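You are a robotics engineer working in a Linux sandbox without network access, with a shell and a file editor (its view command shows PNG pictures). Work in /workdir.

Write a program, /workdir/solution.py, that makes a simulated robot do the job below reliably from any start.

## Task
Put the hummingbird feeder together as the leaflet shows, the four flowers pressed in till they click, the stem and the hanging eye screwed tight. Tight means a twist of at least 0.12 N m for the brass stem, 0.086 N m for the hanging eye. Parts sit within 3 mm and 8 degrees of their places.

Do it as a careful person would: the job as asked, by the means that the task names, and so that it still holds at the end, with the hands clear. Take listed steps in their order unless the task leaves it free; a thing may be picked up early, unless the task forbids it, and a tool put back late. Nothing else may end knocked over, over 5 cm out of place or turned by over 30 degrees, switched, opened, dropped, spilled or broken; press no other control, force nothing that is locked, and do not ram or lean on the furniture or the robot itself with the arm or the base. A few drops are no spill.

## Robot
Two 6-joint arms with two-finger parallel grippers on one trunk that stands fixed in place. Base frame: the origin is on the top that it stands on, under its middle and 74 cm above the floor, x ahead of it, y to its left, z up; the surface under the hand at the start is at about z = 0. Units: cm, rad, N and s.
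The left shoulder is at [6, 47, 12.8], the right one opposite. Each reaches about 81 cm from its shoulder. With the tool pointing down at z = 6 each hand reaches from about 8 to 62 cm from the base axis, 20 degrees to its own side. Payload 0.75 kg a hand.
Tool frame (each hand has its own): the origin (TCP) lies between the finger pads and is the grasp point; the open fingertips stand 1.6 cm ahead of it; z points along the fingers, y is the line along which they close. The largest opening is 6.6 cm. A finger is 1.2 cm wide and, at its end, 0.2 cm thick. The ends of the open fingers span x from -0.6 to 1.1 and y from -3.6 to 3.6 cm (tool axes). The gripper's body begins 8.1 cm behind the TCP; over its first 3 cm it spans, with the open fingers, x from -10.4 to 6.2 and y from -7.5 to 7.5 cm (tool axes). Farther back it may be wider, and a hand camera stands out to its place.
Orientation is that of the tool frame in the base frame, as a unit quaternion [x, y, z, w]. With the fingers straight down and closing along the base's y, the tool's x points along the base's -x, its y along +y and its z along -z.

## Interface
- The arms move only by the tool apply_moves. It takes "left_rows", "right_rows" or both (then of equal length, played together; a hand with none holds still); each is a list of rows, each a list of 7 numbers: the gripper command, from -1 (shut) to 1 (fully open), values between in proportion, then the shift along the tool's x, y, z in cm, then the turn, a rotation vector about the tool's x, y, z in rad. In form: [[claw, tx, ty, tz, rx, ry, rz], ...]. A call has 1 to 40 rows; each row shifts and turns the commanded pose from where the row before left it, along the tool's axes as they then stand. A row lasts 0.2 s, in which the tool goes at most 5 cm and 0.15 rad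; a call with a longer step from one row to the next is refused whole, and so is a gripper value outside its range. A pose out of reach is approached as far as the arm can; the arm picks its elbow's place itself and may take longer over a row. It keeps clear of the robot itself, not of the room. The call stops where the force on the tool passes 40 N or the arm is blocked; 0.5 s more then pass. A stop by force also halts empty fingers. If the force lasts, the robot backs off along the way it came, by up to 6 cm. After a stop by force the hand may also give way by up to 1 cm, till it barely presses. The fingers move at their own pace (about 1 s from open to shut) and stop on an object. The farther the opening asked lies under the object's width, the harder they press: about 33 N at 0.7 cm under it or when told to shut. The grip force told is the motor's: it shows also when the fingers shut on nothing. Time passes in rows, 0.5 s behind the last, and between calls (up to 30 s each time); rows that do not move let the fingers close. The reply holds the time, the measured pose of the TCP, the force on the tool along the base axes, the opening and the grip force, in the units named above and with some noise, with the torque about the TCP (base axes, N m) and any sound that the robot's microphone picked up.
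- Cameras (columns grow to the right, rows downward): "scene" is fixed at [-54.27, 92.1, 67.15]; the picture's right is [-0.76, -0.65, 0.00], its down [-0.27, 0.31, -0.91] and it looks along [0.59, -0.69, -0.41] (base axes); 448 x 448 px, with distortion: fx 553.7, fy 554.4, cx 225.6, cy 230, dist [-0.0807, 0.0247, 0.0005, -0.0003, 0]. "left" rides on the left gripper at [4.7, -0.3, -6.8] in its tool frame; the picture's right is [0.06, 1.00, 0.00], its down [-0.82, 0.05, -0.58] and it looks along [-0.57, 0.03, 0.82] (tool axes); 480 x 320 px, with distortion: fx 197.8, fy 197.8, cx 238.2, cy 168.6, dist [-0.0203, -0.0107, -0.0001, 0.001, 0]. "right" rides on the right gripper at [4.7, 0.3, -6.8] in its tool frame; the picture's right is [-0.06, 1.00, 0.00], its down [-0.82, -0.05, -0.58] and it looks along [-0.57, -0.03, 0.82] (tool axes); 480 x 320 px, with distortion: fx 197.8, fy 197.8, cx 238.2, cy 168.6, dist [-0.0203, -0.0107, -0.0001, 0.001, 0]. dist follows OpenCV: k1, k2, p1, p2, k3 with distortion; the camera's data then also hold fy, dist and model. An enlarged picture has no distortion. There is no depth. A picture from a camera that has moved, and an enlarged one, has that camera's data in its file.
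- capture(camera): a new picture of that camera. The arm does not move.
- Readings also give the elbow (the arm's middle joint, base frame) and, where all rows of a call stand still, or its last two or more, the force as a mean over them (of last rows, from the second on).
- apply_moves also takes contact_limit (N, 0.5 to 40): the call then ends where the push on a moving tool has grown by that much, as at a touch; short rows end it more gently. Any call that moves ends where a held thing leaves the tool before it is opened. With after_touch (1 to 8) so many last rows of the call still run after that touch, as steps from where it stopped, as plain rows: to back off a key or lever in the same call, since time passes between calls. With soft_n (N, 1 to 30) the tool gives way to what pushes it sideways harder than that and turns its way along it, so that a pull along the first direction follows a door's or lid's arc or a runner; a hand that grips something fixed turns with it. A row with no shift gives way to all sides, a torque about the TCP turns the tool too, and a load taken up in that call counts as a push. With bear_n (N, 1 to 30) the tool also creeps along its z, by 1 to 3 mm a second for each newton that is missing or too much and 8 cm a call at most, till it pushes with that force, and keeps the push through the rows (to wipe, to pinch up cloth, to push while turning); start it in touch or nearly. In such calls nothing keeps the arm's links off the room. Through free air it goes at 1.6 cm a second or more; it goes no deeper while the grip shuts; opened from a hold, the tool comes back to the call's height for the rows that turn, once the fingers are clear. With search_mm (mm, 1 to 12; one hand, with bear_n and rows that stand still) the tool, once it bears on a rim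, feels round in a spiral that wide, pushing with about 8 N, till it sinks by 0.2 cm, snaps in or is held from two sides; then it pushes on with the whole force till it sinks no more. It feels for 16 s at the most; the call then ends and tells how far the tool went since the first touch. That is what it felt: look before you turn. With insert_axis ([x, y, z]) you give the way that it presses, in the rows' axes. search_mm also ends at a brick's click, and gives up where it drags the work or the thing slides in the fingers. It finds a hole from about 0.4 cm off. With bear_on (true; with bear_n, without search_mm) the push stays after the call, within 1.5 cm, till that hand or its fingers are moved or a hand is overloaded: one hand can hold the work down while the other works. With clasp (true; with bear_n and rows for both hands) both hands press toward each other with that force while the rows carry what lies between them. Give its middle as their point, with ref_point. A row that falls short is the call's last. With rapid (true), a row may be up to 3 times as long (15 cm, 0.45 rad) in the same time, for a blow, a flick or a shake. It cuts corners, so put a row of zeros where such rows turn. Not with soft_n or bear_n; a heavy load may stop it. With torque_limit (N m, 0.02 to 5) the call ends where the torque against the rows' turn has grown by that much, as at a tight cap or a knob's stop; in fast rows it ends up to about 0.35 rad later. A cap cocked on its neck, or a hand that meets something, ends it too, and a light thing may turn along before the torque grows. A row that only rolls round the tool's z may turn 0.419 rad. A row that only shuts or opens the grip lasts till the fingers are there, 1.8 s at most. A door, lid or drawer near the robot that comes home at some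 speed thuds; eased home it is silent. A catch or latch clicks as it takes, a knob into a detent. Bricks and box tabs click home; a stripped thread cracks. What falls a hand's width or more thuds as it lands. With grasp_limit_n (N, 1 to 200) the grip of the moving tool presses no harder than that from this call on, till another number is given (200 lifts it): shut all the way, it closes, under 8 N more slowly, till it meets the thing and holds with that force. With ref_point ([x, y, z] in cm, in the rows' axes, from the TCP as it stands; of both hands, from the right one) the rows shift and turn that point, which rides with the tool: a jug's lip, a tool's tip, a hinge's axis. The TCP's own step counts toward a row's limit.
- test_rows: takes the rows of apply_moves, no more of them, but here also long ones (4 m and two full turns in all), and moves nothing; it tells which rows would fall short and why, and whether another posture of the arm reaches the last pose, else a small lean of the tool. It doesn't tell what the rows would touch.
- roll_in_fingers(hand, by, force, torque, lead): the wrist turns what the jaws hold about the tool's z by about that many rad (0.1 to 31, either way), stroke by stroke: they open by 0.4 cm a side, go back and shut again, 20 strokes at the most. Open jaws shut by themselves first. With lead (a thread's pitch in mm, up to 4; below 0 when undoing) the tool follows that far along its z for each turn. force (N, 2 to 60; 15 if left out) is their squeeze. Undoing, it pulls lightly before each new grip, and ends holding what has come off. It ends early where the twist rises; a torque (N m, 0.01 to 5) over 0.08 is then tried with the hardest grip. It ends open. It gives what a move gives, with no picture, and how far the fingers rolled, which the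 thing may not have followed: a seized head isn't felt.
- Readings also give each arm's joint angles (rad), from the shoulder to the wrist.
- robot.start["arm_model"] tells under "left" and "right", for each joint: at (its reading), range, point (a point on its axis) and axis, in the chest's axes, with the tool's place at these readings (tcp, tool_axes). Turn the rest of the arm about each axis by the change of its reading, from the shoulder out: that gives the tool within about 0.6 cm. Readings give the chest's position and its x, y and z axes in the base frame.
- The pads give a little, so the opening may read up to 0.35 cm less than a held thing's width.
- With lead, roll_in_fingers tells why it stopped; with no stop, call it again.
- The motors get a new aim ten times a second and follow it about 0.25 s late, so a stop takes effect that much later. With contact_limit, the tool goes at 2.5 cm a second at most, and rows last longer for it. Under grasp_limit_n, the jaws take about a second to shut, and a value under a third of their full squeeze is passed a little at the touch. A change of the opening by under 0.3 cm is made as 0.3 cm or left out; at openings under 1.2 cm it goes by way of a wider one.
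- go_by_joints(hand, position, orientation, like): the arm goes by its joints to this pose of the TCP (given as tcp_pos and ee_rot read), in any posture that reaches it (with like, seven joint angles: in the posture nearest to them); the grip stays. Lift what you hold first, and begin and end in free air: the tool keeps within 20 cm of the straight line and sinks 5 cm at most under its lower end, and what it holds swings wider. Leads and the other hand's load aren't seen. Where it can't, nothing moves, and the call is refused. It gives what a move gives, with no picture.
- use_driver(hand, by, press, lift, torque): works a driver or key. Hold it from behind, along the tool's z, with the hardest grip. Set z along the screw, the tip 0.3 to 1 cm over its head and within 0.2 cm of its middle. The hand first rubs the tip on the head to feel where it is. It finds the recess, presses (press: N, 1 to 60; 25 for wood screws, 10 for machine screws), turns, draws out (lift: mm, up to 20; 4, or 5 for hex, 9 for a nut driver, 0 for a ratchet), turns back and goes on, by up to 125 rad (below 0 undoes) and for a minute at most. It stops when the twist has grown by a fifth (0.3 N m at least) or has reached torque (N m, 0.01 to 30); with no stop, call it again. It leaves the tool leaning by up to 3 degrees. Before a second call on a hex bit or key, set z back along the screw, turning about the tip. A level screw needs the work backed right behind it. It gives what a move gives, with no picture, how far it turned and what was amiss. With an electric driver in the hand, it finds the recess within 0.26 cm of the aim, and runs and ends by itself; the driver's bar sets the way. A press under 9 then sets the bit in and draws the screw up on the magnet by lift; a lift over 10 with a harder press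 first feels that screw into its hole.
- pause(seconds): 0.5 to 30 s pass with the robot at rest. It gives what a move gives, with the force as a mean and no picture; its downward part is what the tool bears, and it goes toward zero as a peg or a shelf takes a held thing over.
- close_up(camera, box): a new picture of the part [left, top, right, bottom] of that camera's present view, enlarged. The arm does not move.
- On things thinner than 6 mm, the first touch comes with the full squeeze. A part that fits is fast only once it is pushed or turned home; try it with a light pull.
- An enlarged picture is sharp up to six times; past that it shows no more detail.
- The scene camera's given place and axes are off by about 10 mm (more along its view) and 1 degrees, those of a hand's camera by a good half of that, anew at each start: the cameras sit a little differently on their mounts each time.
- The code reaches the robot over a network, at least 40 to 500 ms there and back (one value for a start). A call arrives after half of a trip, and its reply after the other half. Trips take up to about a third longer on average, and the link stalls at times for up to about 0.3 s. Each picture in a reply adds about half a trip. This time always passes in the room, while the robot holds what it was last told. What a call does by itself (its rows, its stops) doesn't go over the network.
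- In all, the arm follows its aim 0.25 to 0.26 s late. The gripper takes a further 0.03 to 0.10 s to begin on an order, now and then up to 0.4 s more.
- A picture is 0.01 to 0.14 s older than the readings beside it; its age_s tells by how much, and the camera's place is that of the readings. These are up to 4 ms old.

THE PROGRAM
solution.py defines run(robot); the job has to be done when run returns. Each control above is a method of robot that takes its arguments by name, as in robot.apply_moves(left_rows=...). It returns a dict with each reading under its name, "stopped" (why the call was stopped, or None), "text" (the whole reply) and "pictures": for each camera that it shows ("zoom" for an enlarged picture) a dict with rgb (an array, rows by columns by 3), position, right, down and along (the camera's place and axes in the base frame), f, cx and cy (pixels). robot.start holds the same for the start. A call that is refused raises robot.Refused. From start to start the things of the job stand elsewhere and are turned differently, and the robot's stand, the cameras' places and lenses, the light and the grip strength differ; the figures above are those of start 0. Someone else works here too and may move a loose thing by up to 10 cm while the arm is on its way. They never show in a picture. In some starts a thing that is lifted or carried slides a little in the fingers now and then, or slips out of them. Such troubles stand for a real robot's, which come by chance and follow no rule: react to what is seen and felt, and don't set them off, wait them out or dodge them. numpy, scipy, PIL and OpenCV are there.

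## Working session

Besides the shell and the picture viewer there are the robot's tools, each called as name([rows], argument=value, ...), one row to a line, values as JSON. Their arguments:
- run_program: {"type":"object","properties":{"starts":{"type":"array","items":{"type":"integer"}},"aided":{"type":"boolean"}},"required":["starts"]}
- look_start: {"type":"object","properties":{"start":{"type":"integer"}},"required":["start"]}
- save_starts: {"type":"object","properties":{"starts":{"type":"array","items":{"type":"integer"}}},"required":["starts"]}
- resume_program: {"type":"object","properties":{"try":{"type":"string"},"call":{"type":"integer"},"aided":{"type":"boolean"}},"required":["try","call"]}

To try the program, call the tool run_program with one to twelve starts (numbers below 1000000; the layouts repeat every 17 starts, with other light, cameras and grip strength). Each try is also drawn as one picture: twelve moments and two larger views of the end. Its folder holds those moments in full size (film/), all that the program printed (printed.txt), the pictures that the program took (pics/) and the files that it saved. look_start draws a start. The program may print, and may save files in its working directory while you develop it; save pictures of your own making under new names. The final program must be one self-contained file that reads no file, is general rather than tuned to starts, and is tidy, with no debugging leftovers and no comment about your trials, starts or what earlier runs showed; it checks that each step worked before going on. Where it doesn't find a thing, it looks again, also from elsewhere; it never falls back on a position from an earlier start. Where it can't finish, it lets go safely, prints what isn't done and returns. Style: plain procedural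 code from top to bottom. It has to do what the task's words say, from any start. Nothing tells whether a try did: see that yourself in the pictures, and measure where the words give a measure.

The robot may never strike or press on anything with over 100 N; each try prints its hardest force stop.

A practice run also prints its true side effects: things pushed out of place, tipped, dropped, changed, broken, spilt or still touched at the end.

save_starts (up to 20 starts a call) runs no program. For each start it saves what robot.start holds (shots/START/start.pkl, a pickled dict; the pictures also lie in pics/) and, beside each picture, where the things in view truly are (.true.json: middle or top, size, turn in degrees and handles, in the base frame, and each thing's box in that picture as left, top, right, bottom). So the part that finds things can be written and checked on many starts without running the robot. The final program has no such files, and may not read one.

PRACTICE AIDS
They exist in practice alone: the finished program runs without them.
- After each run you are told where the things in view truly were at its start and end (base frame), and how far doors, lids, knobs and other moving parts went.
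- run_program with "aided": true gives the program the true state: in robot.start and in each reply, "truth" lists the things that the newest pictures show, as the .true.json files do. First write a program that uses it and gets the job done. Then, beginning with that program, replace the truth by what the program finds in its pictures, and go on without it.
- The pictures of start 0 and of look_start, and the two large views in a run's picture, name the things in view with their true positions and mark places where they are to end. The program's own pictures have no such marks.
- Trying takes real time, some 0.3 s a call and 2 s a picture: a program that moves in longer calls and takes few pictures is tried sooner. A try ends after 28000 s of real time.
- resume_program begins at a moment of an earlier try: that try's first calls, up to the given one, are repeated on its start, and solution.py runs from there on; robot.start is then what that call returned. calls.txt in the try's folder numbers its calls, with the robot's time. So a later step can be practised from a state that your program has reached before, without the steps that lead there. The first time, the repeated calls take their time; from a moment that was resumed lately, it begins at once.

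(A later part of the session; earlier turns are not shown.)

```bash
cd /workdir && cat src/i_handling.py src/z_run.py src/dev.py
```

```text
# ---------------------------------------------------------------- picking up and putting down

# Where a part is gripped along its axis, how deep between the fingers, its width there, the opening to come with
# and that for tight spots, the greatest squeeze, and by how much the fingers may be out of line with its axis.
Grip = namedtuple("Grip", "along depth width wide narrow squeeze skew")
GRIPS = {"dish": Grip(3.6, 1.2, 1.75, 4.4, 3.0, 200, 0.46), "cover": Grip(2.2, 0.8, 3.4, 5.6, 4.6, 200, 0.31),
         "flower": Grip(1.8, 0.5, 2.7, 4.8, 3.8, 200, 0.48), "stem": Grip(6.6, 1.2, 1.3, 4.0, 2.4, 200, 0.08),
         "moat": Grip(1.6, 0.9, 5.33, 6.6, 6.2, 15, 0.31), "eye": Grip(0.9, 0.55, 1.8, 4.0, 2.8, 200, 0.08)}
TILTS = np.array([-0.66, -0.55, -0.45, -0.3, -0.15, 0, 0.15, 0.3, 0.45, 0.6, 0.75, 0.87])
YAWS = np.arange(24) * np.pi / 12
TIP, PAD = np.array([0.3, 0, 1.55]), np.array([0.3, 0, 0])
RIGHTS_ITSELF = 0.36  # a part let go at less than this tilt comes to stand
WORK_REACH = 54.0


def grip_poses(kind, pose, yaw, tilt):
    """Tool poses that grip a part, with the fingertips clear of what it lies on."""
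    rot = tilted(yaw, tilt)
    along = 4.5 if kind == "stem" and tipped(pose) > 0.5 else GRIPS[kind].along
    tip = placed(along * UP, pose) + GRIPS[kind].depth * rot[..., 2]
    tip[..., 2] = np.maximum(tip[..., 2], placed(skin(kind), pose)[:, 2].min() + 0.3 + 0.55 * abs(np.sin(tilt)))
    return tip - rot @ TIP, rot


def best_grip(kind, pose, around, hovering=None):
    """The grip that holds a part ready for its seat, or else one to set it down in a better way."""
    axis = pose[1][:, 2]
    if 0.25 < tipped(pose) < 2.9:
        yaws = bearing(axis) + np.array([0, np.pi])
    else:
        yaws = bearing(pose[1][:, 0]) + np.pi / 8 * np.array([-1, 1, 7, 9]) if kind == "eye" else YAWS
    yaws, tilts = (each.ravel() for each in np.meshgrid(yaws, TILTS))
    skew = wrapped(np.arctan2(heading(yaws) @ axis, axis[2]) + tilts)
    righting = np.clip(skew, TILTS[0], TILTS[-1])
    left = abs(skew - righting)
    gains = left < (1.75 if tipped(pose) > 2.5 else RIGHTS_ITSELF)
    pos, rot = grip_poses(kind, pose, yaws, tilts)
    grips = []
    for hand in HANDS:
        ready = (abs(skew) <= GRIPS[kind].skew) & (reach_of(hand, state["site"]) < WORK_REACH)
        extra = np.where(ready, 8 * skew ** 2, np.where(gains, 8 + 4 * left, 18) + tilts ** 2)
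        extra += 0.3 * np.sin(yaws - bearing(pose[0] - state["shoulder"][hand])) ** 2
        if hand == hovering:
            extra += 0.7 * np.linalg.norm(turn_between(tool_pose(hand)[1], rot), axis=1) - 1.5
        for width, risk in ((GRIPS[kind].wide, 0), (GRIPS[kind].narrow, 2)):
            cost = effort(hand, pos, rot, width, around) + extra + risk
            best = cost.argmin()
            grips.append({"cost": cost[best], "hand": hand, "yaw": yaws[best], "tilt": tilts[best], "opening": width,
                          "ready": ready[best], "putting tilt": np.where(gains, righting, tilts)[best]})
    return min(grips, key=lambda grip: grip["cost"])


def grip_cost(part):
    return best_grip(part["kind"], part["pose"], obstacles(skip=part))["cost"]


def identify(hand, part):
    """Look down at a part and note how it lies."""
    views = look(hand, surroundings(part, 2.0))
    score, pose = recognise(part["kind"], centre(part), views[:1], 2.6)
    if score < LIKELY:
        raise Trouble("the %s is not where it was" % part["kind"])
    part["pose"] = grounded(part["kind"], pose)


def sight_standing(views, part):
    """Where these pictures show a part that is not held and whose pose is nearly known."""
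    poses = spun(part["pose"], part["kind"]) if tipped(part["pose"]) < 0.25 else [part["pose"]]
    pose, share = locate(single(part["kind"]), poses, views[:1], 0.8, [0.5, 0.5, 0.2], [0.03, 0.03, 0.1])
    if share < 0.3:
        raise Trouble("the %s is not where it was" % part["kind"])
    return pose


def gripped(part):
    return abs(opening(part["hand"]) - GRIPS[part["kind"]].width) < 0.6


def surprise(part, pose):
    """How unlikely it is that a held part has come to this pose: it may slide down or swing, but hardly stray sideways."""
    tool = tool_pose(part["hand"])
    before, pads = compose(tool, part["held"]), placed(TIP, tool)
    moved = placed(placed(pads, inverse(before)), pose) - pads
    swing, spin = np.linalg.norm(pose[1] - before[1], axis=0)[[2, 0]]
    return np.minimum([2 * moved[2] ** 2, 3 * moved[:2] @ moved[:2], 3 * swing ** 2, spin ** 2], [0.08, 0.3, 0.08, 0.1]).sum()


def sight_held(view, part):
    """Note how a part sits in the fingers, where it may have slid or, but for the eye, swung or spun; returns its pose."""
    kind, tool = part["kind"], tool_pose(part["hand"])
    model, before, give = single(kind), compose(tool, part["held"]), 0.015 if kind == "eye" else 0.05
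    poses = [shifted(before, -slide * UP) for slide in np.arange(-0.8, 4.5 if kind == "stem" else 1.6, 0.2)]
    if kind != "eye":
        swings = [(TIP - rot @ TIP, rot) for rot in about(1, np.arange(-8, 9) * 0.04)]
        poses += [compose(tool, compose(swing, part["held"])) for swing in swings] + spun(before, kind)
    found = sorted(search(model, poses, view, 0.6, tool[1][:, 2]), key=lambda each: surprise(part, each[1]) - each[0])
    fits = [fit(model, pose, [view], [0.3, 0.15, 0.2], [give, give, 0.15], tool[1]) for _, pose in found[:6]]
    pose, share = max(fits, key=lambda each: each[1] + search(model, [each[0]], view, 0)[0][0] - 2 * surprise(part, each[0]))
    if share < 0.3 or not gripped(part):
        raise Trouble("the %s does not sit in the fingers as it should" % kind)
    part["held"] = compose(inverse(tool), pose)
    return pose


def look_from_above(hand, part, grip_pose):
    park(OTHER[hand])
    set_claw(hand, GRIPS[part["kind"]].wide)
    travel(hand, lifted(hand, grip_pose, part_points(part)[:, 2].max() + 3.5 - placed(TIP, grip_pose)[2]))
    identify(hand, part)


def best_push(part, hands):
    """The hand, and its poses at both ends, for the push that best brings a part into the open."""
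    around, points, options = obstacles(skip=part), part_points(part)[::5], []
    middle = np.append(placed(GRIPS[part["kind"]].along * UP, part["pose"])[:2], points[:, 2].min() + 0.6)
    for yaw in YAWS:
        way, rots = heading(yaw), tilted(yaw + np.arange(4) * np.pi / 2, 0.0)
        room = [min(gaps(around, points + by * way).min(), 2.5) for by in (2, 3, 4)]
        tips = np.linspace(middle + (((points - middle) @ way).min() - 1.2) * way, middle + 3 * way, 4)
        for hand in hands:
            cost = sum(effort(hand, tip - rots @ TIP, rots, 0, around) for tip in tips) / 4 + [0.5, 0, 0.5, 0] - sum(room)
            rot = rots[cost.argmin()]
            options.append((cost.min(), hand, (tips[0] - rot @ TIP, rot), (tips[-1] - rot @ TIP, rot)))
    cost, *best = min(options, key=lambda option: option[0])
    if not np.isfinite(cost):
        raise Trouble("no hand can get at the %s" % part["kind"])
    return best


def nudge(part):
    """Push a part that is too hemmed in for a grip into the open, with shut fingers."""
    hand, start, _ = best_push(part, HANDS)
    look_from_above(hand, part, (centre(part) - start[1] @ TIP, start[1]))
    if np.isfinite(grip_cost(part)):
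        return
    _, start, end = best_push(part, [hand])
    set_claw(hand, 0)
    travel(hand, lifted(hand, start, 3))
    land(hand, start, TIP, 2.0, step=0.3)
    go(hand, end, 0.5)
    withdraw(hand)
    part["pose"] = shifted(part["pose"], 4 * unit(end[0] - start[0]))


def hover(part):
    """Bring a hand above a part, set for the best grip on it as the close view shows it; returns that grip."""
    kind, hand, looked_from = part["kind"], None, None
    for _ in range(7):
        grip = best_grip(kind, part["pose"], obstacles(skip=part), hand)
        goal = grip_poses(kind, part["pose"], grip["yaw"], grip["tilt"])
        if not np.isfinite(grip["cost"]):
            nudge(part)
            hand = None
        elif grip["hand"] == hand and np.linalg.norm(placed(-5 * UP, goal) - placed(-5 * UP, looked_from)) < 2 \
                and np.linalg.norm(turn_between(goal[1], looked_from[1])) < 0.4:
            return grip
        else:
            hand, looked_from = grip["hand"], goal
            look_from_above(hand, part, goal)
    raise Trouble("the pictures disagree on how the %s lies" % kind)


def take(part):
    """Pick up a part; returns the hand and whether it holds the part ready for its seat."""
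    kind, grip = part["kind"], hover(part)
    hand = grip["hand"]
    go(hand, raised(hand, grip_poses(kind, part["pose"], grip["yaw"], grip["tilt"]), 2.5))
    seen = sight_standing(look(hand, surroundings(part, 0.5)), part)
    goal = grip_poses(kind, seen, grip["yaw"], grip["tilt"])
    if grip["opening"] != GRIPS[kind].wide:
        set_claw(hand, grip["opening"])
    settle(hand, goal, TIP, 0.1)
    if not sink(hand, TIP, placed(TIP, goal)[2], 11, 0.5) and placed(TIP, tool_pose(hand))[2] > placed(TIP, goal)[2] + 0.5:
        raise Trouble("the fingers came down on something beside the %s" % kind)
    ease(hand)
    set_claw(hand, 0, grasp_limit_n=GRIPS[kind].squeeze)
    if abs(opening(hand) - GRIPS[kind].width) > 0.6:
        raise Trouble("the fingers missed the %s" % kind)
    held = compose(inverse(tool_pose(hand)), seen)
    part.update({"hand": hand, "held": shifted(held, [0, -placed(GRIPS[kind].along * UP, held)[1], 0]),
                 "putting tilt": grip["putting tilt"]})
    go(hand, lifted(hand, tool_pose(hand), 4))
    sight_held(look(hand, surroundings(part, 0.5))[0], part)
    return hand, grip["ready"] and abs(skew_of(part)) < GRIPS[kind].skew + 0.1


def skew_of(part):
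    """The tilt of the tool at which the held part is upright."""
    axis = part["held"][1][:, 2]
    return np.arctan2(-axis[0], -axis[2])


def let_go(hand, part):
    """Open the fingers and draw them back from a part that has been set down."""
    ease(hand)
    part["pose"] = compose(tool_pose(hand), part.pop("held"))
    set_claw(hand, GRIPS[part["kind"]].wide)
    withdraw(hand)


def withdraw(hand):
    pos, rot = tool_pose(hand)
    go(hand, lifted(hand, (pos - 4 * abs(rot[2, 0]) * rot[:, 2], rot), 4))


def lying_after(kind, pose):
    """How a part comes to rest when it is let go in this pose."""
    tilts = [tilt for tilt in REST_TILTS[kind] if 0 < tilt < 3]
    tilt = np.pi if tipped(pose) > 2.5 else tilts[0] if tilts and tipped(pose) > RIGHTS_ITSELF else 0
    rot = about(2, bearing(pose[1][:, 2]) + np.pi / 2) @ about(0, tilt) if tilt else about(2, bearing(pose[1][:, 0]))
    return resting(kind, middle_of(single(kind), pose), rot, 0)


def put_down(hand, part, spots):
    """Set the held part down on the best of these spots, turned so that it is easy to take again."""
    kind, (foot, held_rot), around = part["kind"], part["held"], obstacles(hand)
    tilt = skew_of(part) if abs(skew_of(part) - part["putting tilt"]) < 0.35 else part["putting tilt"]
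    options = []
    for rot in tilted(YAWS, np.clip(tilt, TILTS[0], TILTS[-1])):
        pos = spots + resting(kind, np.zeros(3), rot @ held_rot, 0)[0] - rot @ foot
        pos[:, 2] = np.maximum(pos[:, 2], 0.4 - (np.vstack(finger_points(GRIPS[kind].wide)) @ rot[2]).min())
        cost = effort(hand, pos, np.broadcast_to(rot, (len(pos), 3, 3)), GRIPS[kind].wide, around)
        cost += 0.03 * np.linalg.norm(pos - tool_pose(hand)[0], axis=1) + 0.002 * (reach_of(hand, spots) - 38) ** 2
        if reach_of(hand, state["site"]) >= WORK_REACH:
            cost += np.maximum(reach_of(OTHER[hand], spots) - 52, 0)
        options += [(cost[i], (pos[i], rot)) for i in np.argsort(cost)[:4] if np.isfinite(cost[i])]
    if not options:
        raise Trouble("there is no room to set the %s down" % kind)
    if tipped(compose(options[0][1], part["held"])) > RIGHTS_ITSELF:
        options = [(cost + best_grip(kind, lying_after(kind, compose(goal, part["held"])), around)["cost"], goal)
                   for cost, goal in options]
    goal = min(options, key=lambda option: option[0])[1]
    travel(hand, lifted(hand, goal, 4))
    go(hand, raised(hand, goal, 2.0))
    settle(hand, goal, TIP, 0.3)
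    sink(hand, TIP, placed(TIP, goal)[2] - 1.2, 9, 0.3)
    let_go(hand, part)
    part["pose"] = lying_after(kind, part["pose"])


def put_aside(hand, part):
    """Set the held part down on open table, away from where the feeder is built."""
    size = max(RADIUS[part["kind"]], LENGTH[part["kind"]] / 2)
    room = distance_transform_edt((height_map() < 0) & state["table"] & ~on_block(PLAN), sampling=PLAN_CELL)[::10, ::10]
    spots = np.pad(PLAN[::10, ::10], ((0, 0), (0, 0), (0, 1)))
    room = np.minimum(room, np.linalg.norm(spots - state["site"], axis=2) - RADIUS["cover"])
    room[(reach_of(hand, spots) > 56) | (reach_of(hand, spots) < 20)] = 0
    put_down(hand, part, spots[room > max(min(room.max() - 2, size + 4), size + 1)])


def loose(kind):
    return [part for part in state["parts"] if part["kind"] == kind and "seat" not in part]


def fetch(kind):
    """Get a part of this kind into a hand, ready for its seat; it is turned over on the table as often as that takes."""
    if not loose(kind):
        raise Trouble("no %s is to be seen" % kind)
    part = min(loose(kind), key=grip_cost)
    for _ in range(6):
        hand, ready = take(part)
        if ready:
            return hand, part
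        put_aside(hand, part)
    raise Trouble("the %s does not come to lie so that it can be fitted" % kind)


# ---------------------------------------------------------------- the job

STEPS = {"dish": set_dish, "cover": fit_cover, "flower": fit_flower, "stem": partial(fit_screw, "stem"), "moat": fit_moat,
         "eye": partial(fit_screw, "eye")}
MOST_SETBACKS = 12


def begin(robot):
    start = robot.start
    state.clear()
    state.update(robot=robot, reading=start, wood={}, tips={}, heard=[], parts=[], setbacks=0,
                 errors={hand: np.zeros(12) for hand in HANDS}, claw=dict.fromkeys(HANDS, FULL_OPENING),
                 trail={hand: -JOG / 4 for hand in HANDS})
    state["shoulder"] = {hand: np.add(start["arm_model"][hand]["point"][1], start["chest position"]) for hand in HANDS}
    state["aim"] = {hand: read_pose(hand) for hand in HANDS}


def fly(hand, goal):
    follow(hand, sweep(hand, joints(hand), joints_for(hand, *goal)))


def survey():
    """Pictures of the whole table from both hands; after each setback they are taken from other places."""
    views, shift = [], 1.2 * (heading(0.0) - heading(2.4 * state["setbacks"]))
    for hand in HANDS:
        fly(hand, park_pose(hand))
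    for hand in HANDS:
        for pose in SURVEY:
            fly(hand, shifted(survey_pose(hand, *pose), shift))
            views.append(capture(hand))
        fly(hand, park_pose(hand))
    return views


def free_hands():
    """Set down what the hands hold and take them out of the way."""
    for hand in HANDS:
        part = load_of(hand)
        if part and not gripped(part) and opening(hand) < 0.5:
            state["parts"] = [other for other in state["parts"] if other is not part]
        elif not part:
            ease(hand)
            if opening(hand) > 0.5 > state["claw"][hand]:
                set_claw(hand, opening(hand) + 1.5)
        if tool_pose(hand)[0][2] < 22:
            withdraw(hand)
    for hand in HANDS:
        if load_of(hand):
            park(OTHER[hand])
            put_aside(hand, load_of(hand))
    for hand in sorted(HANDS, key=lambda hand: -tool_pose(hand)[0][2]):
        park(hand)
        set_claw(hand, FULL_OPENING)


def still_seated(part, views):
    views = best_views(views, centre(part), RADIUS[part["kind"]] + 1, 4)
    return locate(single(part["kind"]), spun(part["pose"], part["kind"], 0.2), views, 1.0, 0.4, [0.03, 0.03, 0.2])[1] > 0.35


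def look_around():
    """Find the block, the feeder and the parts anew."""
    views = survey()
    plan = plan_view(views)[0]
    state["block"] = find_block(plan)
    covers = likely_spots(plan, "cover")
    if covers and fitted("cover"):
        state["parts"] = fitted()
        note_feeder((covers[0], state["feeder"][1]))
        sight_feeder(best_views(views, covers[0], RADIUS["cover"], 1), 4)
        state["parts"] = [part for part in fitted() if part.get("fast") or still_seated(part, views)]
    else:
        state["parts"] = []
    for kind, needed in NEEDED.items():
        missing = needed - len(fitted(kind))
        if missing:
            state["parts"] += spot_parts(kind, views, plan_view(views, floor_map())[0], state["parts"])[:missing]


def undone():
    return [kind for kind in STEPS if sum(bool(part.get("fast")) for part in fitted(kind)) < NEEDED[kind]]


def run(robot):
    begin(robot)
    views = survey()
    calibrate(views)
    take_stock(views)
    in_order = True
    while undone() and state["setbacks"] < MOST_SETBACKS:
        try:
            if not in_order:
                free_hands()
                look_around()
            in_order = True
            STEPS[undone()[0]]()
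        except (Trouble, robot.Refused) as trouble:
            print("Setback:", trouble)
            state["setbacks"] += 1
            in_order = False
    try:
        free_hands()
    except (Trouble, robot.Refused) as trouble:
        print("The hands are not clear:", trouble)
    print("Not done: " + ", ".join(undone()) if undone() else "The feeder is put together.")


# ================================================================ DEV ONLY
import pickle, time, traceback, copy, sys
np.set_printoptions(precision=2, suppress=True, linewidth=170)
LOG = []; EVENTS = []; FIXED = {}
class Spy:
    def __init__(s, robot): s.r = robot; s.start = robot.start; s.Refused = robot.Refused; s.n = 0; s.truth = robot.start.get('truth')
    def __getattr__(s, name):
        def call(**kw):
            r = getattr(s.r, name)(**kw); s.n += 1
            if r.get('truth'): s.truth = r['truth']
            e = {k: v for k, v in r.items() if k not in ('pictures', 'text')}
            e['pictures'] = {c: dict(p, rgb=cv2.imencode('.jpg', p['rgb'][..., ::-1], [1, 97, cv2.IMWRITE_JPEG_SAMPLING_FACTOR, cv2.IMWRITE_JPEG_SAMPLING_FACTOR_444])[1]) for c, p in r.get('pictures', {}).items()}
            if e['pictures']: e['state'] = copy.deepcopy({k: state[k] for k in ('parts', 'feeder', 'site', 'claw', 'aim', 'trail', 'errors', 'block', 'setbacks') if k in state})
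            heard = [l for l in r['text'].splitlines() if l.startswith('heard')]; e['heard'] = heard
            LOG.append((name, kw, e))
            if r.get('stopped'): say('stopped:', r['stopped'][:90])
            if heard: say(*heard)
            return r
        return call
DEPTH = [0]
def say(*a): print('%4d %5.0f %s' % (state['robot'].n, state['reading']['clock'], ' ' * DEPTH[0]), *a)
def dev_truth(name, near=None):
    T = [t for t in (state['robot'].truth or []) if name in t['name'] and (name != 'feeder')]
    return sorted(T, key=lambda t: 0 if near is None else np.linalg.norm(t['centre'] - near))
def vs(kind, pose):
    c = middle_of(single(kind), pose); T = dev_truth(kind, c)
    return '%s %s t%.0f' % (kind, c, np.degrees(tipped(pose))) + (' | true t%d err %s' % (T[0]['tilt'], c - T[0]['centre']) if T else '')
LAST = {}
def trace(name, before=None, after=None):
    f = globals().get(name)
    if f is None: return
    def g(*a, **k):
        if before: say(name, before(*a, **k))
        DEPTH[0] += bool(before)
        try: r = f(*a, **k)
        finally: DEPTH[0] -= bool(before)
        LAST[name] = r
        if after:
            t = after(r, *a, **k)
            if t is not None: say(name + ':', t)
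        if name in ('sight_held', 'sight_feeder', 'sight_standing', 'sight_across', 'aim'): EVENTS.append((state['robot'].n, name, copy.deepcopy(r), a[1]['kind'] if len(a) > 1 and isinstance(a[1], dict) else None))
        return r
    globals()[name] = g
def hand_state(h): return '%s tip %s push %.1f w %.2f' % (h[0].upper(), placed(TIP, tool_pose(h)), push(h), opening(h))
for n in ('set_dish', 'fit_cover', 'set_flower', 'fit_screw', 'fit_moat', 'free_hands', 'look_around', 'tighten_stem', 'tighten_eye', 'hold_feeder', 'screw_down', 'press_flower'): trace(n, lambda *a: '=====')
for n in ('fit', 'locate', 'recognise', 'best_grip'): trace(n)
for n in ('take_stock', 'look_around'): trace(n, None, lambda r, *a: ' '.join('%s%.0f%s' % (p['kind'], np.degrees(tipped(p['pose'])), centre(p)[:2].round().astype(int)) for p in state['parts']))
trace('nudge', lambda p: p['kind']); trace('best_push', None, lambda r, *a: '%s %s %s' % (r[0], r[1][0], r[2][0]))
trace('choose_site', None, lambda r: r)
trace('take', lambda p: p['kind'], lambda r, p: '%s %s skew %.2f foot %s' % (hand_state(r[0]), r[1], skew_of(p), p['held'][0]))
trace('identify', None, lambda r, h, p: '%s %.2f %s  grip %s' % (h, LAST['recognise'][0], vs(p['kind'], LAST['recognise'][1]), {k: round(float(v), 2) for k, v in LAST['best_grip'].items() if k != 'hand'}))
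trace('sight_across', None, lambda r, v, p: '%.2f %s' % (LAST['locate'][1], vs(p['kind'], r)))
trace('in_line', None, lambda r, p: r)
trace('sight_standing', None, lambda r, v, p: '%.2f %s' % (LAST['locate'][1], vs(p['kind'], r)))
trace('sight_held', None, lambda r, v, p: '%.2f %s  held %s ax %s' % (LAST['locate'][1], vs(p['kind'], r), p['held'][0], p['held'][1][:2, 2]))
trace('sight_feeder', None, lambda r, v, *a: '%.2f %s lean %s' % (LAST['locate'][1], vs('cover', compose(r, (2.1 * UP, np.eye(3)))) if fitted('cover') else vs('dish', r), r[1][:2, 2]))
trace('put_down', lambda h, p, s: p['kind'], lambda r, h, p, s: vs(p['kind'], p['pose']))
trace('enter', lambda h, p, *a: p['kind'])
def aim_note(r, h, p, entry, viewer):
    tool = tool_pose(h); d = placed(p['held'][0], r) - placed(p['held'][0], tool); A = about(2, bearing(tool[1][:, 0])); t = ''
    T, F = dev_truth(p['kind'], placed(p['held'][0], tool)), dev_truth('cover' if fitted('cover') else 'dish')
    if T and F and p['kind'] != 'flower': t = 'true %s' % (np.append(np.subtract(F[0]['centre'], T[0]['centre'])[:2], entry[2] - T[0]['foot_top_z'][0]) @ A)
    elif T: t = 'true z %.2f' % (entry[2] - T[0]['foot_top_z'][0])
    return 'move %s %s' % (d @ A, t)
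trace('aim', None, aim_note)
trace('sink', None, lambda r, h, pt, z, *a: '%s gap %.2f %s' % (r, placed(pt, tool_pose(h))[2] - z, hand_state(h)))
trace('bear', None, lambda r, h, f: '%.0f %s' % (f, hand_state(h)) if push(h) > 19 and opening(h) < 0.5 else None)
trace('roll', None, lambda r, h, a, *b, **k: None if a < 0 else 'q5 %.2f Mz %.2f %s other %.0f' % (joints(h)[5], state['reading'][h + '_moment'][2], hand_state(h), push(OTHER[h])))
STEPS.update(dish=set_dish, cover=fit_cover, stem=partial(fit_screw, 'stem'), moat=fit_moat, eye=partial(fit_screw, 'eye'))
main_run = run
def run(robot):
    t0 = time.time()
    try:
        main_run(Spy(robot))
    except Exception:
        print(' > '.join('%s:%d' % (f.name, f.lineno) for f in traceback.extract_tb(sys.exc_info()[2]) if f.name != 'g'), repr(sys.exc_info()[1]))
    finally:
        st = {k: v for k, v in robot.start.items() if k != 'pictures'}
        pickle.dump(dict(start=st, log=LOG, events=EVENTS, fixed={k: state.get(k) for k in ('errors', 'wood', 'tips', 'table', 'fixtures', 'block')}), open('log.pkl', 'wb'))
        print('\n' * 3 + (' ' * 79 + '\n') * 40, 'calls', len(LOG), 'real', round(time.time() - t0), 'cpu', round(time.process_time()), 'clock', state['reading']['clock'])
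```

```bash
cd /workdir && cat src/j_assembly.py; cat seg.sh; cat dry.py
```

```text
# ---------------------------------------------------------------- putting the feeder together

SEAT = {"dish": 0.0, "cover": 2.1, "flower": 2.35, "stem": 4.8, "moat": 13.3, "eye": 15.3}  # height of each part's foot
# Heights of a part's foot: where it meets its seat if it is out of line, where it has gone in, and where it is taken to.
ENTRY = {"cover": (3.8, 2.8, 2.45), "flower": (3.2, 2.72, 2.5), "stem": (5.9, 5.62, 5.2), "moat": (16.2, 15.4, 15.05),
         "eye": (16.2, 16.15, 15.7)}
MISSES = [(0, 0), (0, 0), (0.15, 0), (-0.15, 0), (0, 0.15), (0, -0.15)]
PITCH = 0.1
Screw = namedtuple("Screw", "stroke twist turns")  # the wrist's stroke, the twist that ends it, turns from entry to seat
SCREWS = {"stem": Screw(4.6, 0.065, 6), "eye": Screw(np.pi, 0.1, 7)}
TIGHT, TIGHTEST = 0.16, 0.22  # N m as read, with the wrist's friction


def fitted(kind=None):
    return [part for part in state["parts"] if "seat" in part and kind in (None, part["kind"])]


def note_feeder(pose):
    state["feeder"] = pose[0] * [1, 1, 0], about(2, bearing(pose[1][:, 0]))
    state["site"] = state["feeder"][0]
    for part in fitted():
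        part["pose"] = compose(state["feeder"], part["seat"])


def note_fitted(part, spot):
    """From now on the part goes with the feeder, its foot on this spot of it."""
    part["seat"] = spot, about(2, bearing(part["pose"][1][:, 0]) - bearing(state["feeder"][1][:, 0]))
    note_feeder(state["feeder"])


def feeder_shape():
    return shape(*[(kind, round(part["seat"][0][2], 1)) for kind in ("cover", "dish", "stem", "moat") for part in fitted(kind)])


def cover_turn(pose, view):
    """The feeder's pose, turned about its axis till the cover's spokes and ports suit the picture."""
    marks = dict(feeder_shape(), edges=cover_marks() + SEAT["cover"] * np.eye(9)[2])
    found = search(marks, [(pose[0], pose[1] @ about(2, angle)) for angle in np.arange(-26, 27) * 0.03], view, 0)
    return max(found, key=lambda each: each[0] - 0.1 * np.sum(turn_between(pose[1], each[1][1]) ** 2))[1]


def sight_feeder(views, within=1.5):
    """Where these pictures show the feeder, as far as it is built."""
    held = [part_points(part) for part in state["parts"] if "held" in part]
    whole, give, heights = hiding(views[-1], held), ([1, 1, 0.3], [0.015, 0.015, 0.1]), np.outer(range(-2, 3), UP)
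    pose = locate(feeder_shape(), [shifted(state["feeder"], 0.3 * by) for by in heights], [whole], within, *give)[0]
    if fitted("cover"):
        pose = cover_turn(pose, whole)
    flowers = [placed(skin("flower"), compose(pose, part["seat"])) for part in fitted("flower")]
    views = [hiding(view, held + flowers) for view in views[::-1]]
    pose, share = locate(feeder_shape(), [shifted(pose, 0.15 * by) for by in heights], views, 0.6, *give)
    if share < 0.3:
        raise Trouble("the feeder is not where it was")
    note_feeder(pose)
    return pose


def watch(hand):
    """Set a hand so that its camera sees the feeder from the side."""
    yaws, heights = (each.ravel() for each in np.meshgrid(YAWS, [9, 13, 17]))
    pos = state["site"] - 20 * heading(yaws) + np.outer(heights, UP)
    set_claw(hand, FULL_OPENING)
    travel(hand, cheapest(hand, pos, tilted(yaws, 0.35), FULL_OPENING, 0.1 * heights - np.cos(yaws + SIDE[hand] * np.pi / 2)))


def sight_across(view, part):
    """Where the other hand's camera sees a held part."""
    pose, axes = compose(tool_pose(part["hand"]), part["held"]), camera(view)[1]
    poses = [shifted(pose, depth * axes[:, 2]) for depth in np.arange(-3, 4) * 0.35]
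    pose, share = locate(single(part["kind"]), poses, [view], 1.5, 0.7, 0.05, axes)
    if share < 0.3:
        raise Trouble("the other hand's camera does not see the %s" % part["kind"])
    return pose


def aim(hand, part, entry, viewer):
    """The tool pose that sets the held part on a spot of the feeder, in line with it; both are taken from one picture."""
    if viewer == hand:
        views = look(hand, np.vstack([surroundings(part, 0.3), placed(circle(1, 0) + entry, state["feeder"])]))
        seen = sight_held(views[0], part)
    else:
        sight_held(capture(hand), part)
        views = look(viewer, np.vstack([surroundings(part, 0.3), part_points(fitted("dish")[0])]))
        seen = sight_across(views[0], part)
    feeder, tool, foot = sight_feeder(views), tool_pose(hand), part["held"][0]
    rot = turn(np.cross(tool[1] @ part["held"][1][:, 2], feeder[1][:, 2] if viewer == hand else UP)) @ tool[1]
    return placed(foot, tool) + placed(entry, feeder) - seen[0] - rot @ foot, rot


def hold_feeder(hand):
    """Press on the cover with shut fingers, between two flowers and leaning away from the stem."""
    gap, turned = (each.ravel() for each in np.meshgrid(np.pi / 4 + np.arange(4) * np.pi / 2, np.arange(-4, 5) * 0.15))
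    spots = placed(5.6 * heading(gap) + (SEAT["cover"] + 1.05) * UP, state["feeder"])
    yaws, point = gap + bearing(state["feeder"][1][:, 0]) + turned, TIP - [0.55, 0, 0]
    rot, own_side = tilted(yaws, -0.66), np.cos(yaws - bearing(state["shoulder"][hand] - state["site"]))
    pos, rot = cheapest(hand, spots - rot @ point + 0.6 * UP, rot, 0, 2 * turned ** 2 - 3 * own_side)
    set_claw(hand, 0)
    travel(hand, (pos + 3 * UP, rot))
    if land(hand, (pos - 0.6 * UP, rot), point, 1.5, 15, 0.25, 1.5):
        raise Trouble("the %s hand does not meet the cover" % hand)


def enter(hand, part, spot, yaws, viewer):
    """Bring the held part down till it has gone into its seat, above a spot of the feeder."""
    kind, (top, inside, bottom) = part["kind"], ENTRY[part["kind"]]
    entry, rot = spot + top * UP, tilted(yaws, skew_of(part))
    pos = placed(entry, state["feeder"]) - rot @ part["held"][0]
    aside = (RADIUS[kind] + 0.3 + 3.3 * max(-skew_of(part), 0)) * (viewer == hand) * heading(yaws)
    aside += (2.0 if viewer == hand else 3.6) * UP
    cost = effort(hand, pos, rot, GRIPS[kind].wide, obstacles(hand, fitted("stem")[0] if kind in ("moat", "eye") else None))
    cost += np.minimum(strain(hand, joints_for(hand, pos + aside, rot)), 20)
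    if not np.isfinite(cost.min()):
        raise Trouble("the %s hand finds no room to fit the %s" % (hand, kind))
    pos, rot, aside = (each[cost.argmin()] for each in (pos, rot, aside))
    travel(hand, lifted(hand, (pos + aside, rot), 1))
    if kind in SCREWS:
        sight_feeder([capture(hand)])
        hold_feeder(OTHER[hand])
    for miss in MISSES:
        go(hand, (pos + aside, rot))
        pos, rot = aim(hand, part, entry, viewer)
        goal, foot = (pos + about(2, bearing(rot[:, 0]))[:, :2] @ miss, rot), part["held"][0]
        land(hand, goal, foot, 2.6 if kind == "cover" else 1.2, 10, 0.25, top - bottom)
        if placed(foot, goal)[2] - placed(foot, tool_pose(hand))[2] > top - inside and (kind not in SCREWS or in_line(part)):
            return
        go(hand, raised(hand, goal, aside[2]))
    raise Trouble("the %s does not go into its seat" % kind)


def in_line(part):
    """Whether the held stem or eye stands on the feeder's axis."""
    views = look(part["hand"], surroundings(part, 1.5))
    seen = sight_held(views[0], part)
    return np.linalg.norm(placed(seen[0], inverse(sight_feeder(views)))[:2]) < 0.3


def choose_site():
    """The spot for the feeder that both arms reach best, with as few small parts in the way as may be."""
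    dish = loose("dish")[0]
    spots = np.vstack([np.pad(PLAN[::2, ::2].reshape(-1, 2), ((0, 0), (0, 1))), dish["pose"][0] * [1, 1, 0]])
    cost = sum(0.12 * np.maximum(reach_of(hand, spots) - 48, 0) ** 2 for hand in HANDS)
    cost[-1] -= 2
    for mask, room in ((state["fixtures"] > 0, 12.8), (on_block(PLAN), 7.8), (~state["table"], 10)):
        cost += 50 * np.maximum(room - distance_transform_edt(~mask, sampling=PLAN_CELL)[plan_cells(spots)], 0)
    for peg in placed(PEGS, state["block"]):
        cost += 50 * np.maximum(12 - np.linalg.norm((spots - peg)[:, :2], axis=1), 0)
    for part in state["parts"]:
        distance = np.linalg.norm((spots - centre(part))[:, :2], axis=1)
        if part["kind"] == "cover":
            cost += 50 * np.maximum(RADIUS["cover"] + RADIUS["dish"] + 1 - distance, 0)
        elif part is not dish:
            cost += distance < in_the_way(part)
    return spots[cost.argmin()]


def in_the_way(part):
    """How near to the feeder's middle a loose part is under the cover or too close to it for the fingers."""
    return RADIUS["cover"] + RADIUS[part["kind"]] + 1


def set_dish():
    if not loose("dish"):
        raise Trouble("no dish is to be seen")
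    dish = loose("dish")[0]
    state["site"] = site = choose_site()
    small = loose("flower") + loose("moat") + loose("eye") + [stem for stem in loose("stem") if tipped(stem["pose"]) > 0.5]
    blocking = [part for part in small if np.linalg.norm((centre(part) - site)[:2]) < in_the_way(part)
                or not np.isfinite(grip_cost(part))]
    while blocking:
        part = min(blocking, key=grip_cost)
        put_aside(take(part)[0], part)
        blocking = [other for other in blocking if other is not part]
    if np.linalg.norm((centre(dish) - site)[:2]) > 0.5:
        put_down(take(dish)[0], dish, site[None])
    state["feeder"] = dish["pose"]
    note_fitted(dish, np.zeros(3))
    dish["fast"] = True


def fit_cover():
    hand, cover = fetch("cover")
    watch(OTHER[hand])
    spoke = tilted(YAWS, skew_of(cover)) @ cover["held"][1] @ heading(np.pi / 4)
    enter(hand, cover, np.zeros(3), YAWS[np.cos(4 * (bearing(spoke) - 1.1)) > 0.4], OTHER[hand])
    foot = cover["held"][0]
    sink(hand, foot, placed(foot, tool_pose(hand))[2] - 1.2, 10, 0.2)
    let_go(hand, cover)
    state["feeder"] = state["feeder"][0], cover["pose"][1]
    note_fitted(cover, SEAT["cover"] * UP)
    sight_feeder([capture(hand)])
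    cover["fast"] = True


def clicked():
    return any("snap" in line or "click" in line for line in state["heard"])


def set_flower():
    """Stand a flower in the free port that is farthest from the hand's shoulder."""
    hand, flower = fetch("flower")
    taken = [part["seat"][0] for part in fitted("flower")]
    free = [port * [1, 1, 0] for port in PORTS if all(np.linalg.norm((port - spot)[:2]) > 1 for spot in taken)]
    port = min(free, key=lambda port: reach_of(hand, placed(port, state["feeder"])))
    state["heard"].clear()
    enter(hand, flower, port, YAWS, hand)
    let_go(hand, flower)
    note_fitted(flower, port + SEAT["flower"] * UP)
    flower["fast"] = clicked()


def press_flower(flower):
    """Press a flower that stands in its port till it clicks, with the tips of the shut fingers."""
    hand = min(HANDS, key=lambda hand: np.linalg.norm(tool_pose(hand)[0] - flower["pose"][0]))
    yaws, tilts = (each.ravel() for each in np.meshgrid(YAWS, [-0.15, 0, 0.15, 0.3]))
    rot, boss = tilted(yaws, tilts), 2.1 * UP
    extra = 60 * tilts ** 2 + 0.5 * np.linalg.norm(turn_between(tool_pose(hand)[1], rot), axis=1)
    pos, rot = cheapest(hand, placed(boss, flower["pose"]) - rot @ TIP, rot, 0, extra, flower)
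    set_claw(hand, GRIPS["flower"].wide)
    travel(hand, (pos + 2.5 * UP, rot))
    views = look(hand, surroundings(flower, 0.5))
    sight_feeder(views)
    goal = placed(boss, sight_standing(views, flower)) - rot @ TIP, rot
    set_claw(hand, 0)
    state["heard"].clear()
    if land(hand, goal, TIP, 1.2, 10, 0.25, 1.0):
        raise Trouble("the fingers missed the flower")
    for _ in range(12):
        if not clicked() and push(hand) < 31:
            bear(hand, push(hand) + 5)
    flower["presses"] = flower.get("presses", 0) + 1
    flower["fast"] = clicked() or flower["presses"] > 1
    ease(hand)
    withdraw(hand)


def fit_flower():
    waiting = [flower for flower in fitted("flower") if not flower.get("fast")]
    if waiting:
        press_flower(waiting[0])
    else:
        set_flower()


def wound_back(hand, kind):
    """The yaw from which a whole stroke can be made."""
    return bearing(state["site"] - state["shoulder"][hand]) + SCREWS[kind].stroke / 2


def screwing_grip(hand, part, pose):
    """The tool pose that grips a part on its thread, wound back; the eye is taken by the flats beside its ring."""
    yaw = wound_back(hand, part["kind"])
    if part["kind"] == "eye":
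        yaw += min(wrapped(bearing(pose[1][:, 0]) + np.pi / 8 * np.array([-1, 1, 7, 9]) - yaw), key=abs)
    return grip_poses(part["kind"], pose, yaw, 0.0)


def regrip(hand, part):
    """Look how a part stands on its thread and take hold of it afresh."""
    go(hand, raised(hand, screwing_grip(hand, part, part["pose"]), 0.8))
    seen = sight_standing(look(hand, surroundings(part, 0.5)), part)
    goal = screwing_grip(hand, part, seen)
    state["feeder"] = shifted(state["feeder"], seen[0] - part["pose"][0])
    part["pose"] = seen
    note_fitted(part, part["seat"][0])
    settle(hand, goal, TIP, 0.1)
    sink(hand, TIP, placed(TIP, goal)[2], 11, 0.25)
    set_claw(hand, 0, grasp_limit_n=200)
    if abs(opening(hand) - GRIPS[part["kind"]].width) > 0.6:
        raise Trouble("the fingers missed the %s" % part["kind"])


def screw_down(hand, part):
    """Turn the part that the hand grips on its thread, stroke by stroke, till it stops twice at its seat."""
    kind, screw, stops = part["kind"], SCREWS[part["kind"]], 0
    for _ in range(30):
        press(OTHER[hand], 15)
        press(hand, 7)
        before = joints(hand)[5]
        stopped = roll(hand, screw.stroke, PAD, 0.14, torque_limit=screw.twist)
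        angle = joints(hand)[5] - before
        part["turns"] = part.get("turns", 0) + angle / (2 * np.pi)
        left = screw.turns - part["turns"]
        part["seat"] = UP * (SEAT[kind] + PITCH * max(left, 0)), part["seat"][1] @ about(2, -angle)
        note_feeder(state["feeder"])
        ease(hand)
        set_claw(hand, GRIPS[kind].wide)
        stops = stops + 1 if stopped else 0
        if (stops > 1 and angle < 1.2 and left < 2) or left < -3:
            return
        roll(hand, -angle, PAD)
        regrip(hand, part)
    raise Trouble("the %s does not come to its seat" % kind)


def tighten_stem(hand):
    """The shaft is too thin for the full twist, so take the eight-sided foot from the side and swing round it."""
    point, foot = TIP + [0.55, 0, 0], (SEAT["stem"] + 0.5) * UP
    yaws = bearing(state["site"] - state["shoulder"][hand]) + np.arange(0.5, -0.65, -0.05)
    rots = tilted(yaws, 0.68)
    set_claw(hand, 4.6)
    go(hand, lifted(hand, tool_pose(hand), 7))
    spots = placed(foot, sight_feeder([capture(hand)])) - rots @ point
    travel(hand, (spots[0] - 10 * rots[0][:, 2], rots[0]))
    press(OTHER[hand], 22)
    go(hand, (spots[0] - 3 * rots[0][:, 2], rots[0]))
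    spots = placed(foot, sight_feeder([capture(hand)])) - rots @ point
    go(hand, (spots[0], rots[0]))
    settle(hand, (spots[0], rots[0]), point, 0.1)
    set_claw(hand, 0, grasp_limit_n=200)
    if abs(opening(hand) - 2.6) > 0.4:
        raise Trouble("the fingers missed the stem's foot")
    route, on_flats = joints_for(hand, spots, rots) + aimed_joints(hand) - joints(hand), 0
    for step in range(1, len(route) - 1, 2):
        drive(hand, route[step:step + 2], rest=2)
        on_flats += bool(on_flats or opening(hand) < 2.59)
        if on_flats > 4:
            break
    set_claw(hand, 4.6)
    pos, rot = tool_pose(hand)
    go(hand, (pos - 10 * rot[:, 2], rot))


def tighten_eye(hand, eye):
    """Twist the eye in small steps till the wrist feels it tight; that twist goes through the stem's thread as well."""
    press(OTHER[hand], 22)
    regrip(hand, eye)
    twists = [0, 0, 0]
    while len(twists) < 19 and np.mean(twists[-3:]) < TIGHTEST:
        roll(hand, 0.09, PAD, 0.05, rest=2)
        twists.append(state["reading"][hand + "_moment"][2])
    set_claw(hand, GRIPS["eye"].wide)
    withdraw(hand)
    if np.convolve(twists, np.ones(3) / 3).max() < TIGHT:
        raise Trouble("the eye does not get tight")


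def fit_screw(kind):
    """Set the stem or the eye on its thread and screw it tight, with the other hand holding the feeder down."""
    if fitted(kind):
        part = fitted(kind)[0]
        hand = part["hand"]
        set_claw(hand, GRIPS[kind].wide)
        travel(hand, lifted(hand, screwing_grip(hand, part, part["pose"]), LENGTH[kind] - GRIPS[kind].along + 2))
        sight_feeder([capture(hand)])
        hold_feeder(OTHER[hand])
        regrip(hand, part)
    else:
        hand, part = fetch(kind)
        enter(hand, part, np.zeros(3), np.array([wound_back(hand, kind)]), hand)
        part["pose"] = compose(tool_pose(hand), part.pop("held"))
        note_fitted(part, UP * (SEAT[kind] + PITCH * SCREWS[kind].turns))
    screw_down(hand, part)
    if kind == "stem":
        tighten_stem(hand)
    else:
        tighten_eye(hand, part)
    part["fast"] = True
    ease(OTHER[hand])
    withdraw(OTHER[hand])
    park(OTHER[hand])


def fit_moat():
    hand, moat = fetch("moat")
    enter(hand, moat, np.zeros(3), YAWS, hand)
    go(hand, shifted(tool_pose(hand), -1.0 * UP))
    sink(hand, moat["held"][0], SEAT["moat"] - 1, 9, 0.25)
    let_go(hand, moat)
    views = look(hand, surroundings(moat, 1.0))
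    seen = placed(sight_standing(views, moat)[0], inverse(sight_feeder(views)))
    if np.linalg.norm(seen - SEAT["moat"] * UP) > 0.7:
        raise Trouble("the moat does not sit on the stem's shoulder")
    note_fitted(moat, SEAT["moat"] * UP)
    moat["fast"] = True
#!/bin/bash
# seg.sh run from to : trace lines between call numbers
awk -v a=$2 -v b=$3 '{ if ($1 ~ /^[0-9]+$/) n=$1; if (n>=a && n<=b && NF) print }' runs/$1/printed.txt | sed -E 's/ +/ /g; s/ grip \{.*//; s/\[ /[/g; s/ \]/]/g' | cut -c1-${4:-150}
"""dry run with perfect arms and perception: dry.py [layouts]"""
from off import *
import time, copy, traceback
S=pickle.load(open('stock.pkl','rb')); st=C.state; W={}; N=[0,0]; V='-v' in sys.argv
def chain(): return [f.name for f in traceback.extract_stack()[:-2] if f.filename.endswith('core.py')]
def setq(h,q):
    flip=-C.SIDE[h]; st['reading'][h+'_joint angles']=np.insert(q*[flip,1,1,flip,1,flip],2,0); st['reading'][h+'_tcp_pos']=C.forward(h,q)[0]
def play(h,aims,rest=1,**o):
    N[0]+=1; N[1]+=len(aims)+rest; ch=chain()
    if not aims: return
    q=C.joints_for(h,np.array([a[0] for a in aims]),np.array([a[1] for a in aims]))
    if 'roll' in ch: q[:]=C.joints(h); q[:,5]+=np.cumsum([(a[1].T@C.turn_between(a[1],b[1]))[2] for a,b in zip([st['aim'][h]]+aims,aims)])
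    key='>'.join(c for c in ch[1:] if c not in('drive','follow','fetch','fit_flower'))
    over=np.maximum(C.JOINT_LOW-q,q-C.JOINT_HIGH)
    if not over.max()<0.02: W['LIM%d '%np.nanargmax(over.max(0))+key]=over.max()
    if 'fly' not in ch or 'parts' in st:
        tip=C.placed(C.TIP,aims[-1]); tip0=C.placed(C.TIP,C.tool_pose(h)); load=C.load_of(h)
        near=[p for p in st['parts'] if 'held' not in p and p['kind']!='cover' and min(np.linalg.norm(C.part_points(p)-t,axis=1).min() for t in(tip,tip0))<1.6]
        trav='travel' in ch
        allp=st['parts']; st['parts']=[p for p in allp if not any(p is x for x in near) and not(p['kind'] in('stem','moat') and 'seat' in p and('tighten_stem' in ch and not trav))]
        pts,need=C.arm_points(h,q,C.opening(h),load if trav else None); g=np.minimum(C.gaps(C.obstacles(h),pts),pts[...,2]); st['parts']=allp
        m=(g-np.where(need>0.5,0.4,0.1)).min()
        if m<0 and not(ch[-3:-1]==['hold_feeder','land'] or 'sink' in key and g.min()>-.2):
            i=np.unravel_index((g-np.where(need>0.5,0.4,0.1)).argmin(),g.shape); W['GAP '+key]='%.1f at %s pt%d/%d'%(g[i],pts[i].round(0),i[1],len(need))
        if abs(C.forward(h,q)[2][:,1]).max()>52.5: W['ELB '+key]=abs(C.forward(h,q)[2][:,1]).max()
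    setq(h,q[-1]); st['aim'][h]=C.read_pose(h)
def sink(h,point,height,limit,step=0):
    ch=chain(); who=[c for c in ch if c not in('land',)][-1]
    stop={'put_down':1.2,'hold_feeder':1.5,'press_flower':1.0,'fit_cover':0.85,'fit_moat':1.0}.get(who,0)
    p=C.landing(h,point,height+stop); setq(h,C.joints_for(h,*p)); st['aim'][h]=C.read_pose(h); N[0]+=5
    return not stop
def settle(h,goal,point,within=0):
    q=C.joints_for(h,*goal); d=C.placed(point,C.tool_pose(h))[2]-C.placed(point,goal)[2]; q[1]-=d/C.reach_of(h,goal[0]); C.drive(h,[q]); N[0]+=3
def set_claw(h,w,**o):
    st['claw'][h]=w; ch=chain(); N[0]+=1
    if w==0 and 'grasp_limit_n' in o:
        tip=C.placed(C.TIP,C.tool_pose(h)); p=min(st['parts'],key=lambda p:np.linalg.norm(C.placed(C.GRIPS[p['kind']].along*C.UP,p['pose'])-tip)); w=2.55 if 'tighten_stem' in ch else C.GRIPS[p['kind']].width
    st['reading'][h+'_grip_width']=w
roll0=C.roll
def roll(h,a,point,step=0.4,**o):
    if 'torque_limit' in o:
        p=[p for p in C.fitted() if p['kind'] in C.SCREWS and not p.get('fast')][0]; left=(C.SCREWS[p['kind']].turns-0.2-p.get('turns',0))*2*np.pi
        if left<a: roll0(h,max(left,0.3),point,step); return 'torque'
    return roll0(h,a,point,step,**o)
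def pic(*a): N[0]+=2; return [None]
def held(v,p): return C.compose(C.tool_pose(p['hand']),p['held'])
def let_go0(h,p,f=C.let_go):
    f(h,p)
C.__dict__.update(play=play,sink=sink,settle=settle,set_claw=set_claw,roll=roll,capture=pic,look=pic,identify=pic,with_lag=lambda h,r,l:r,push=lambda h:0,press=lambda *a:0,
  bear=lambda *a:st['heard'].append('snap'),sight_standing=lambda v,p:p['pose'],sight_held=held,sight_across=held,sight_feeder=lambda v,w=0:st['feeder'],look_around=C.survey,calibrate=lambda v:0)
take0=C.take; LOG=[]
def take(p):
    t=np.degrees(C.tipped(p['pose'])); r=take0(p); LOG.append('%s%s%s%s'%(r[0][0].upper(),p['kind'][0],'%.0f'%t if t>10 else '','' if r[1] else '!')); return r
C.take=take
for s in [int(a) for a in sys.argv[1:] if a.isdigit()] or range(17):
    D=pickle.load(open(path(s),'rb')); start={k:copy.deepcopy(v) for k,v in D['start'].items()}; t0=time.time(); W.clear(); LOG.clear(); N[:]=0,0
    for h in C.HANDS: start[h+'_moment']=[0,0,0.25]
    def stock(v):
        st.update(copy.deepcopy({k:v for k,v in S[s].items() if k not in('errors','shoulder')}))
        if 'mod' in globals(): mod()
    C.take_stock=stock; C.state.clear(); f=Fake(start); f.Refused=KeyboardInterrupt
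    sv=C.survey; C.survey=lambda:[(setq(h,C.joints_for(h,*C.park_pose(h))),st['aim'].update({h:C.read_pose(h)})) for h in C.HANDS]
    C.MOST_SETBACKS=3
    print('--',s,end=' '); C.run(f); C.survey=sv
    print('   site',st['site'][:2],'calls',N,'%.0fs'%(time.time()-t0),' '.join(LOG))
    for k,v in W.items(): print('     ',k,v)
    sys.stdout.flush()
```

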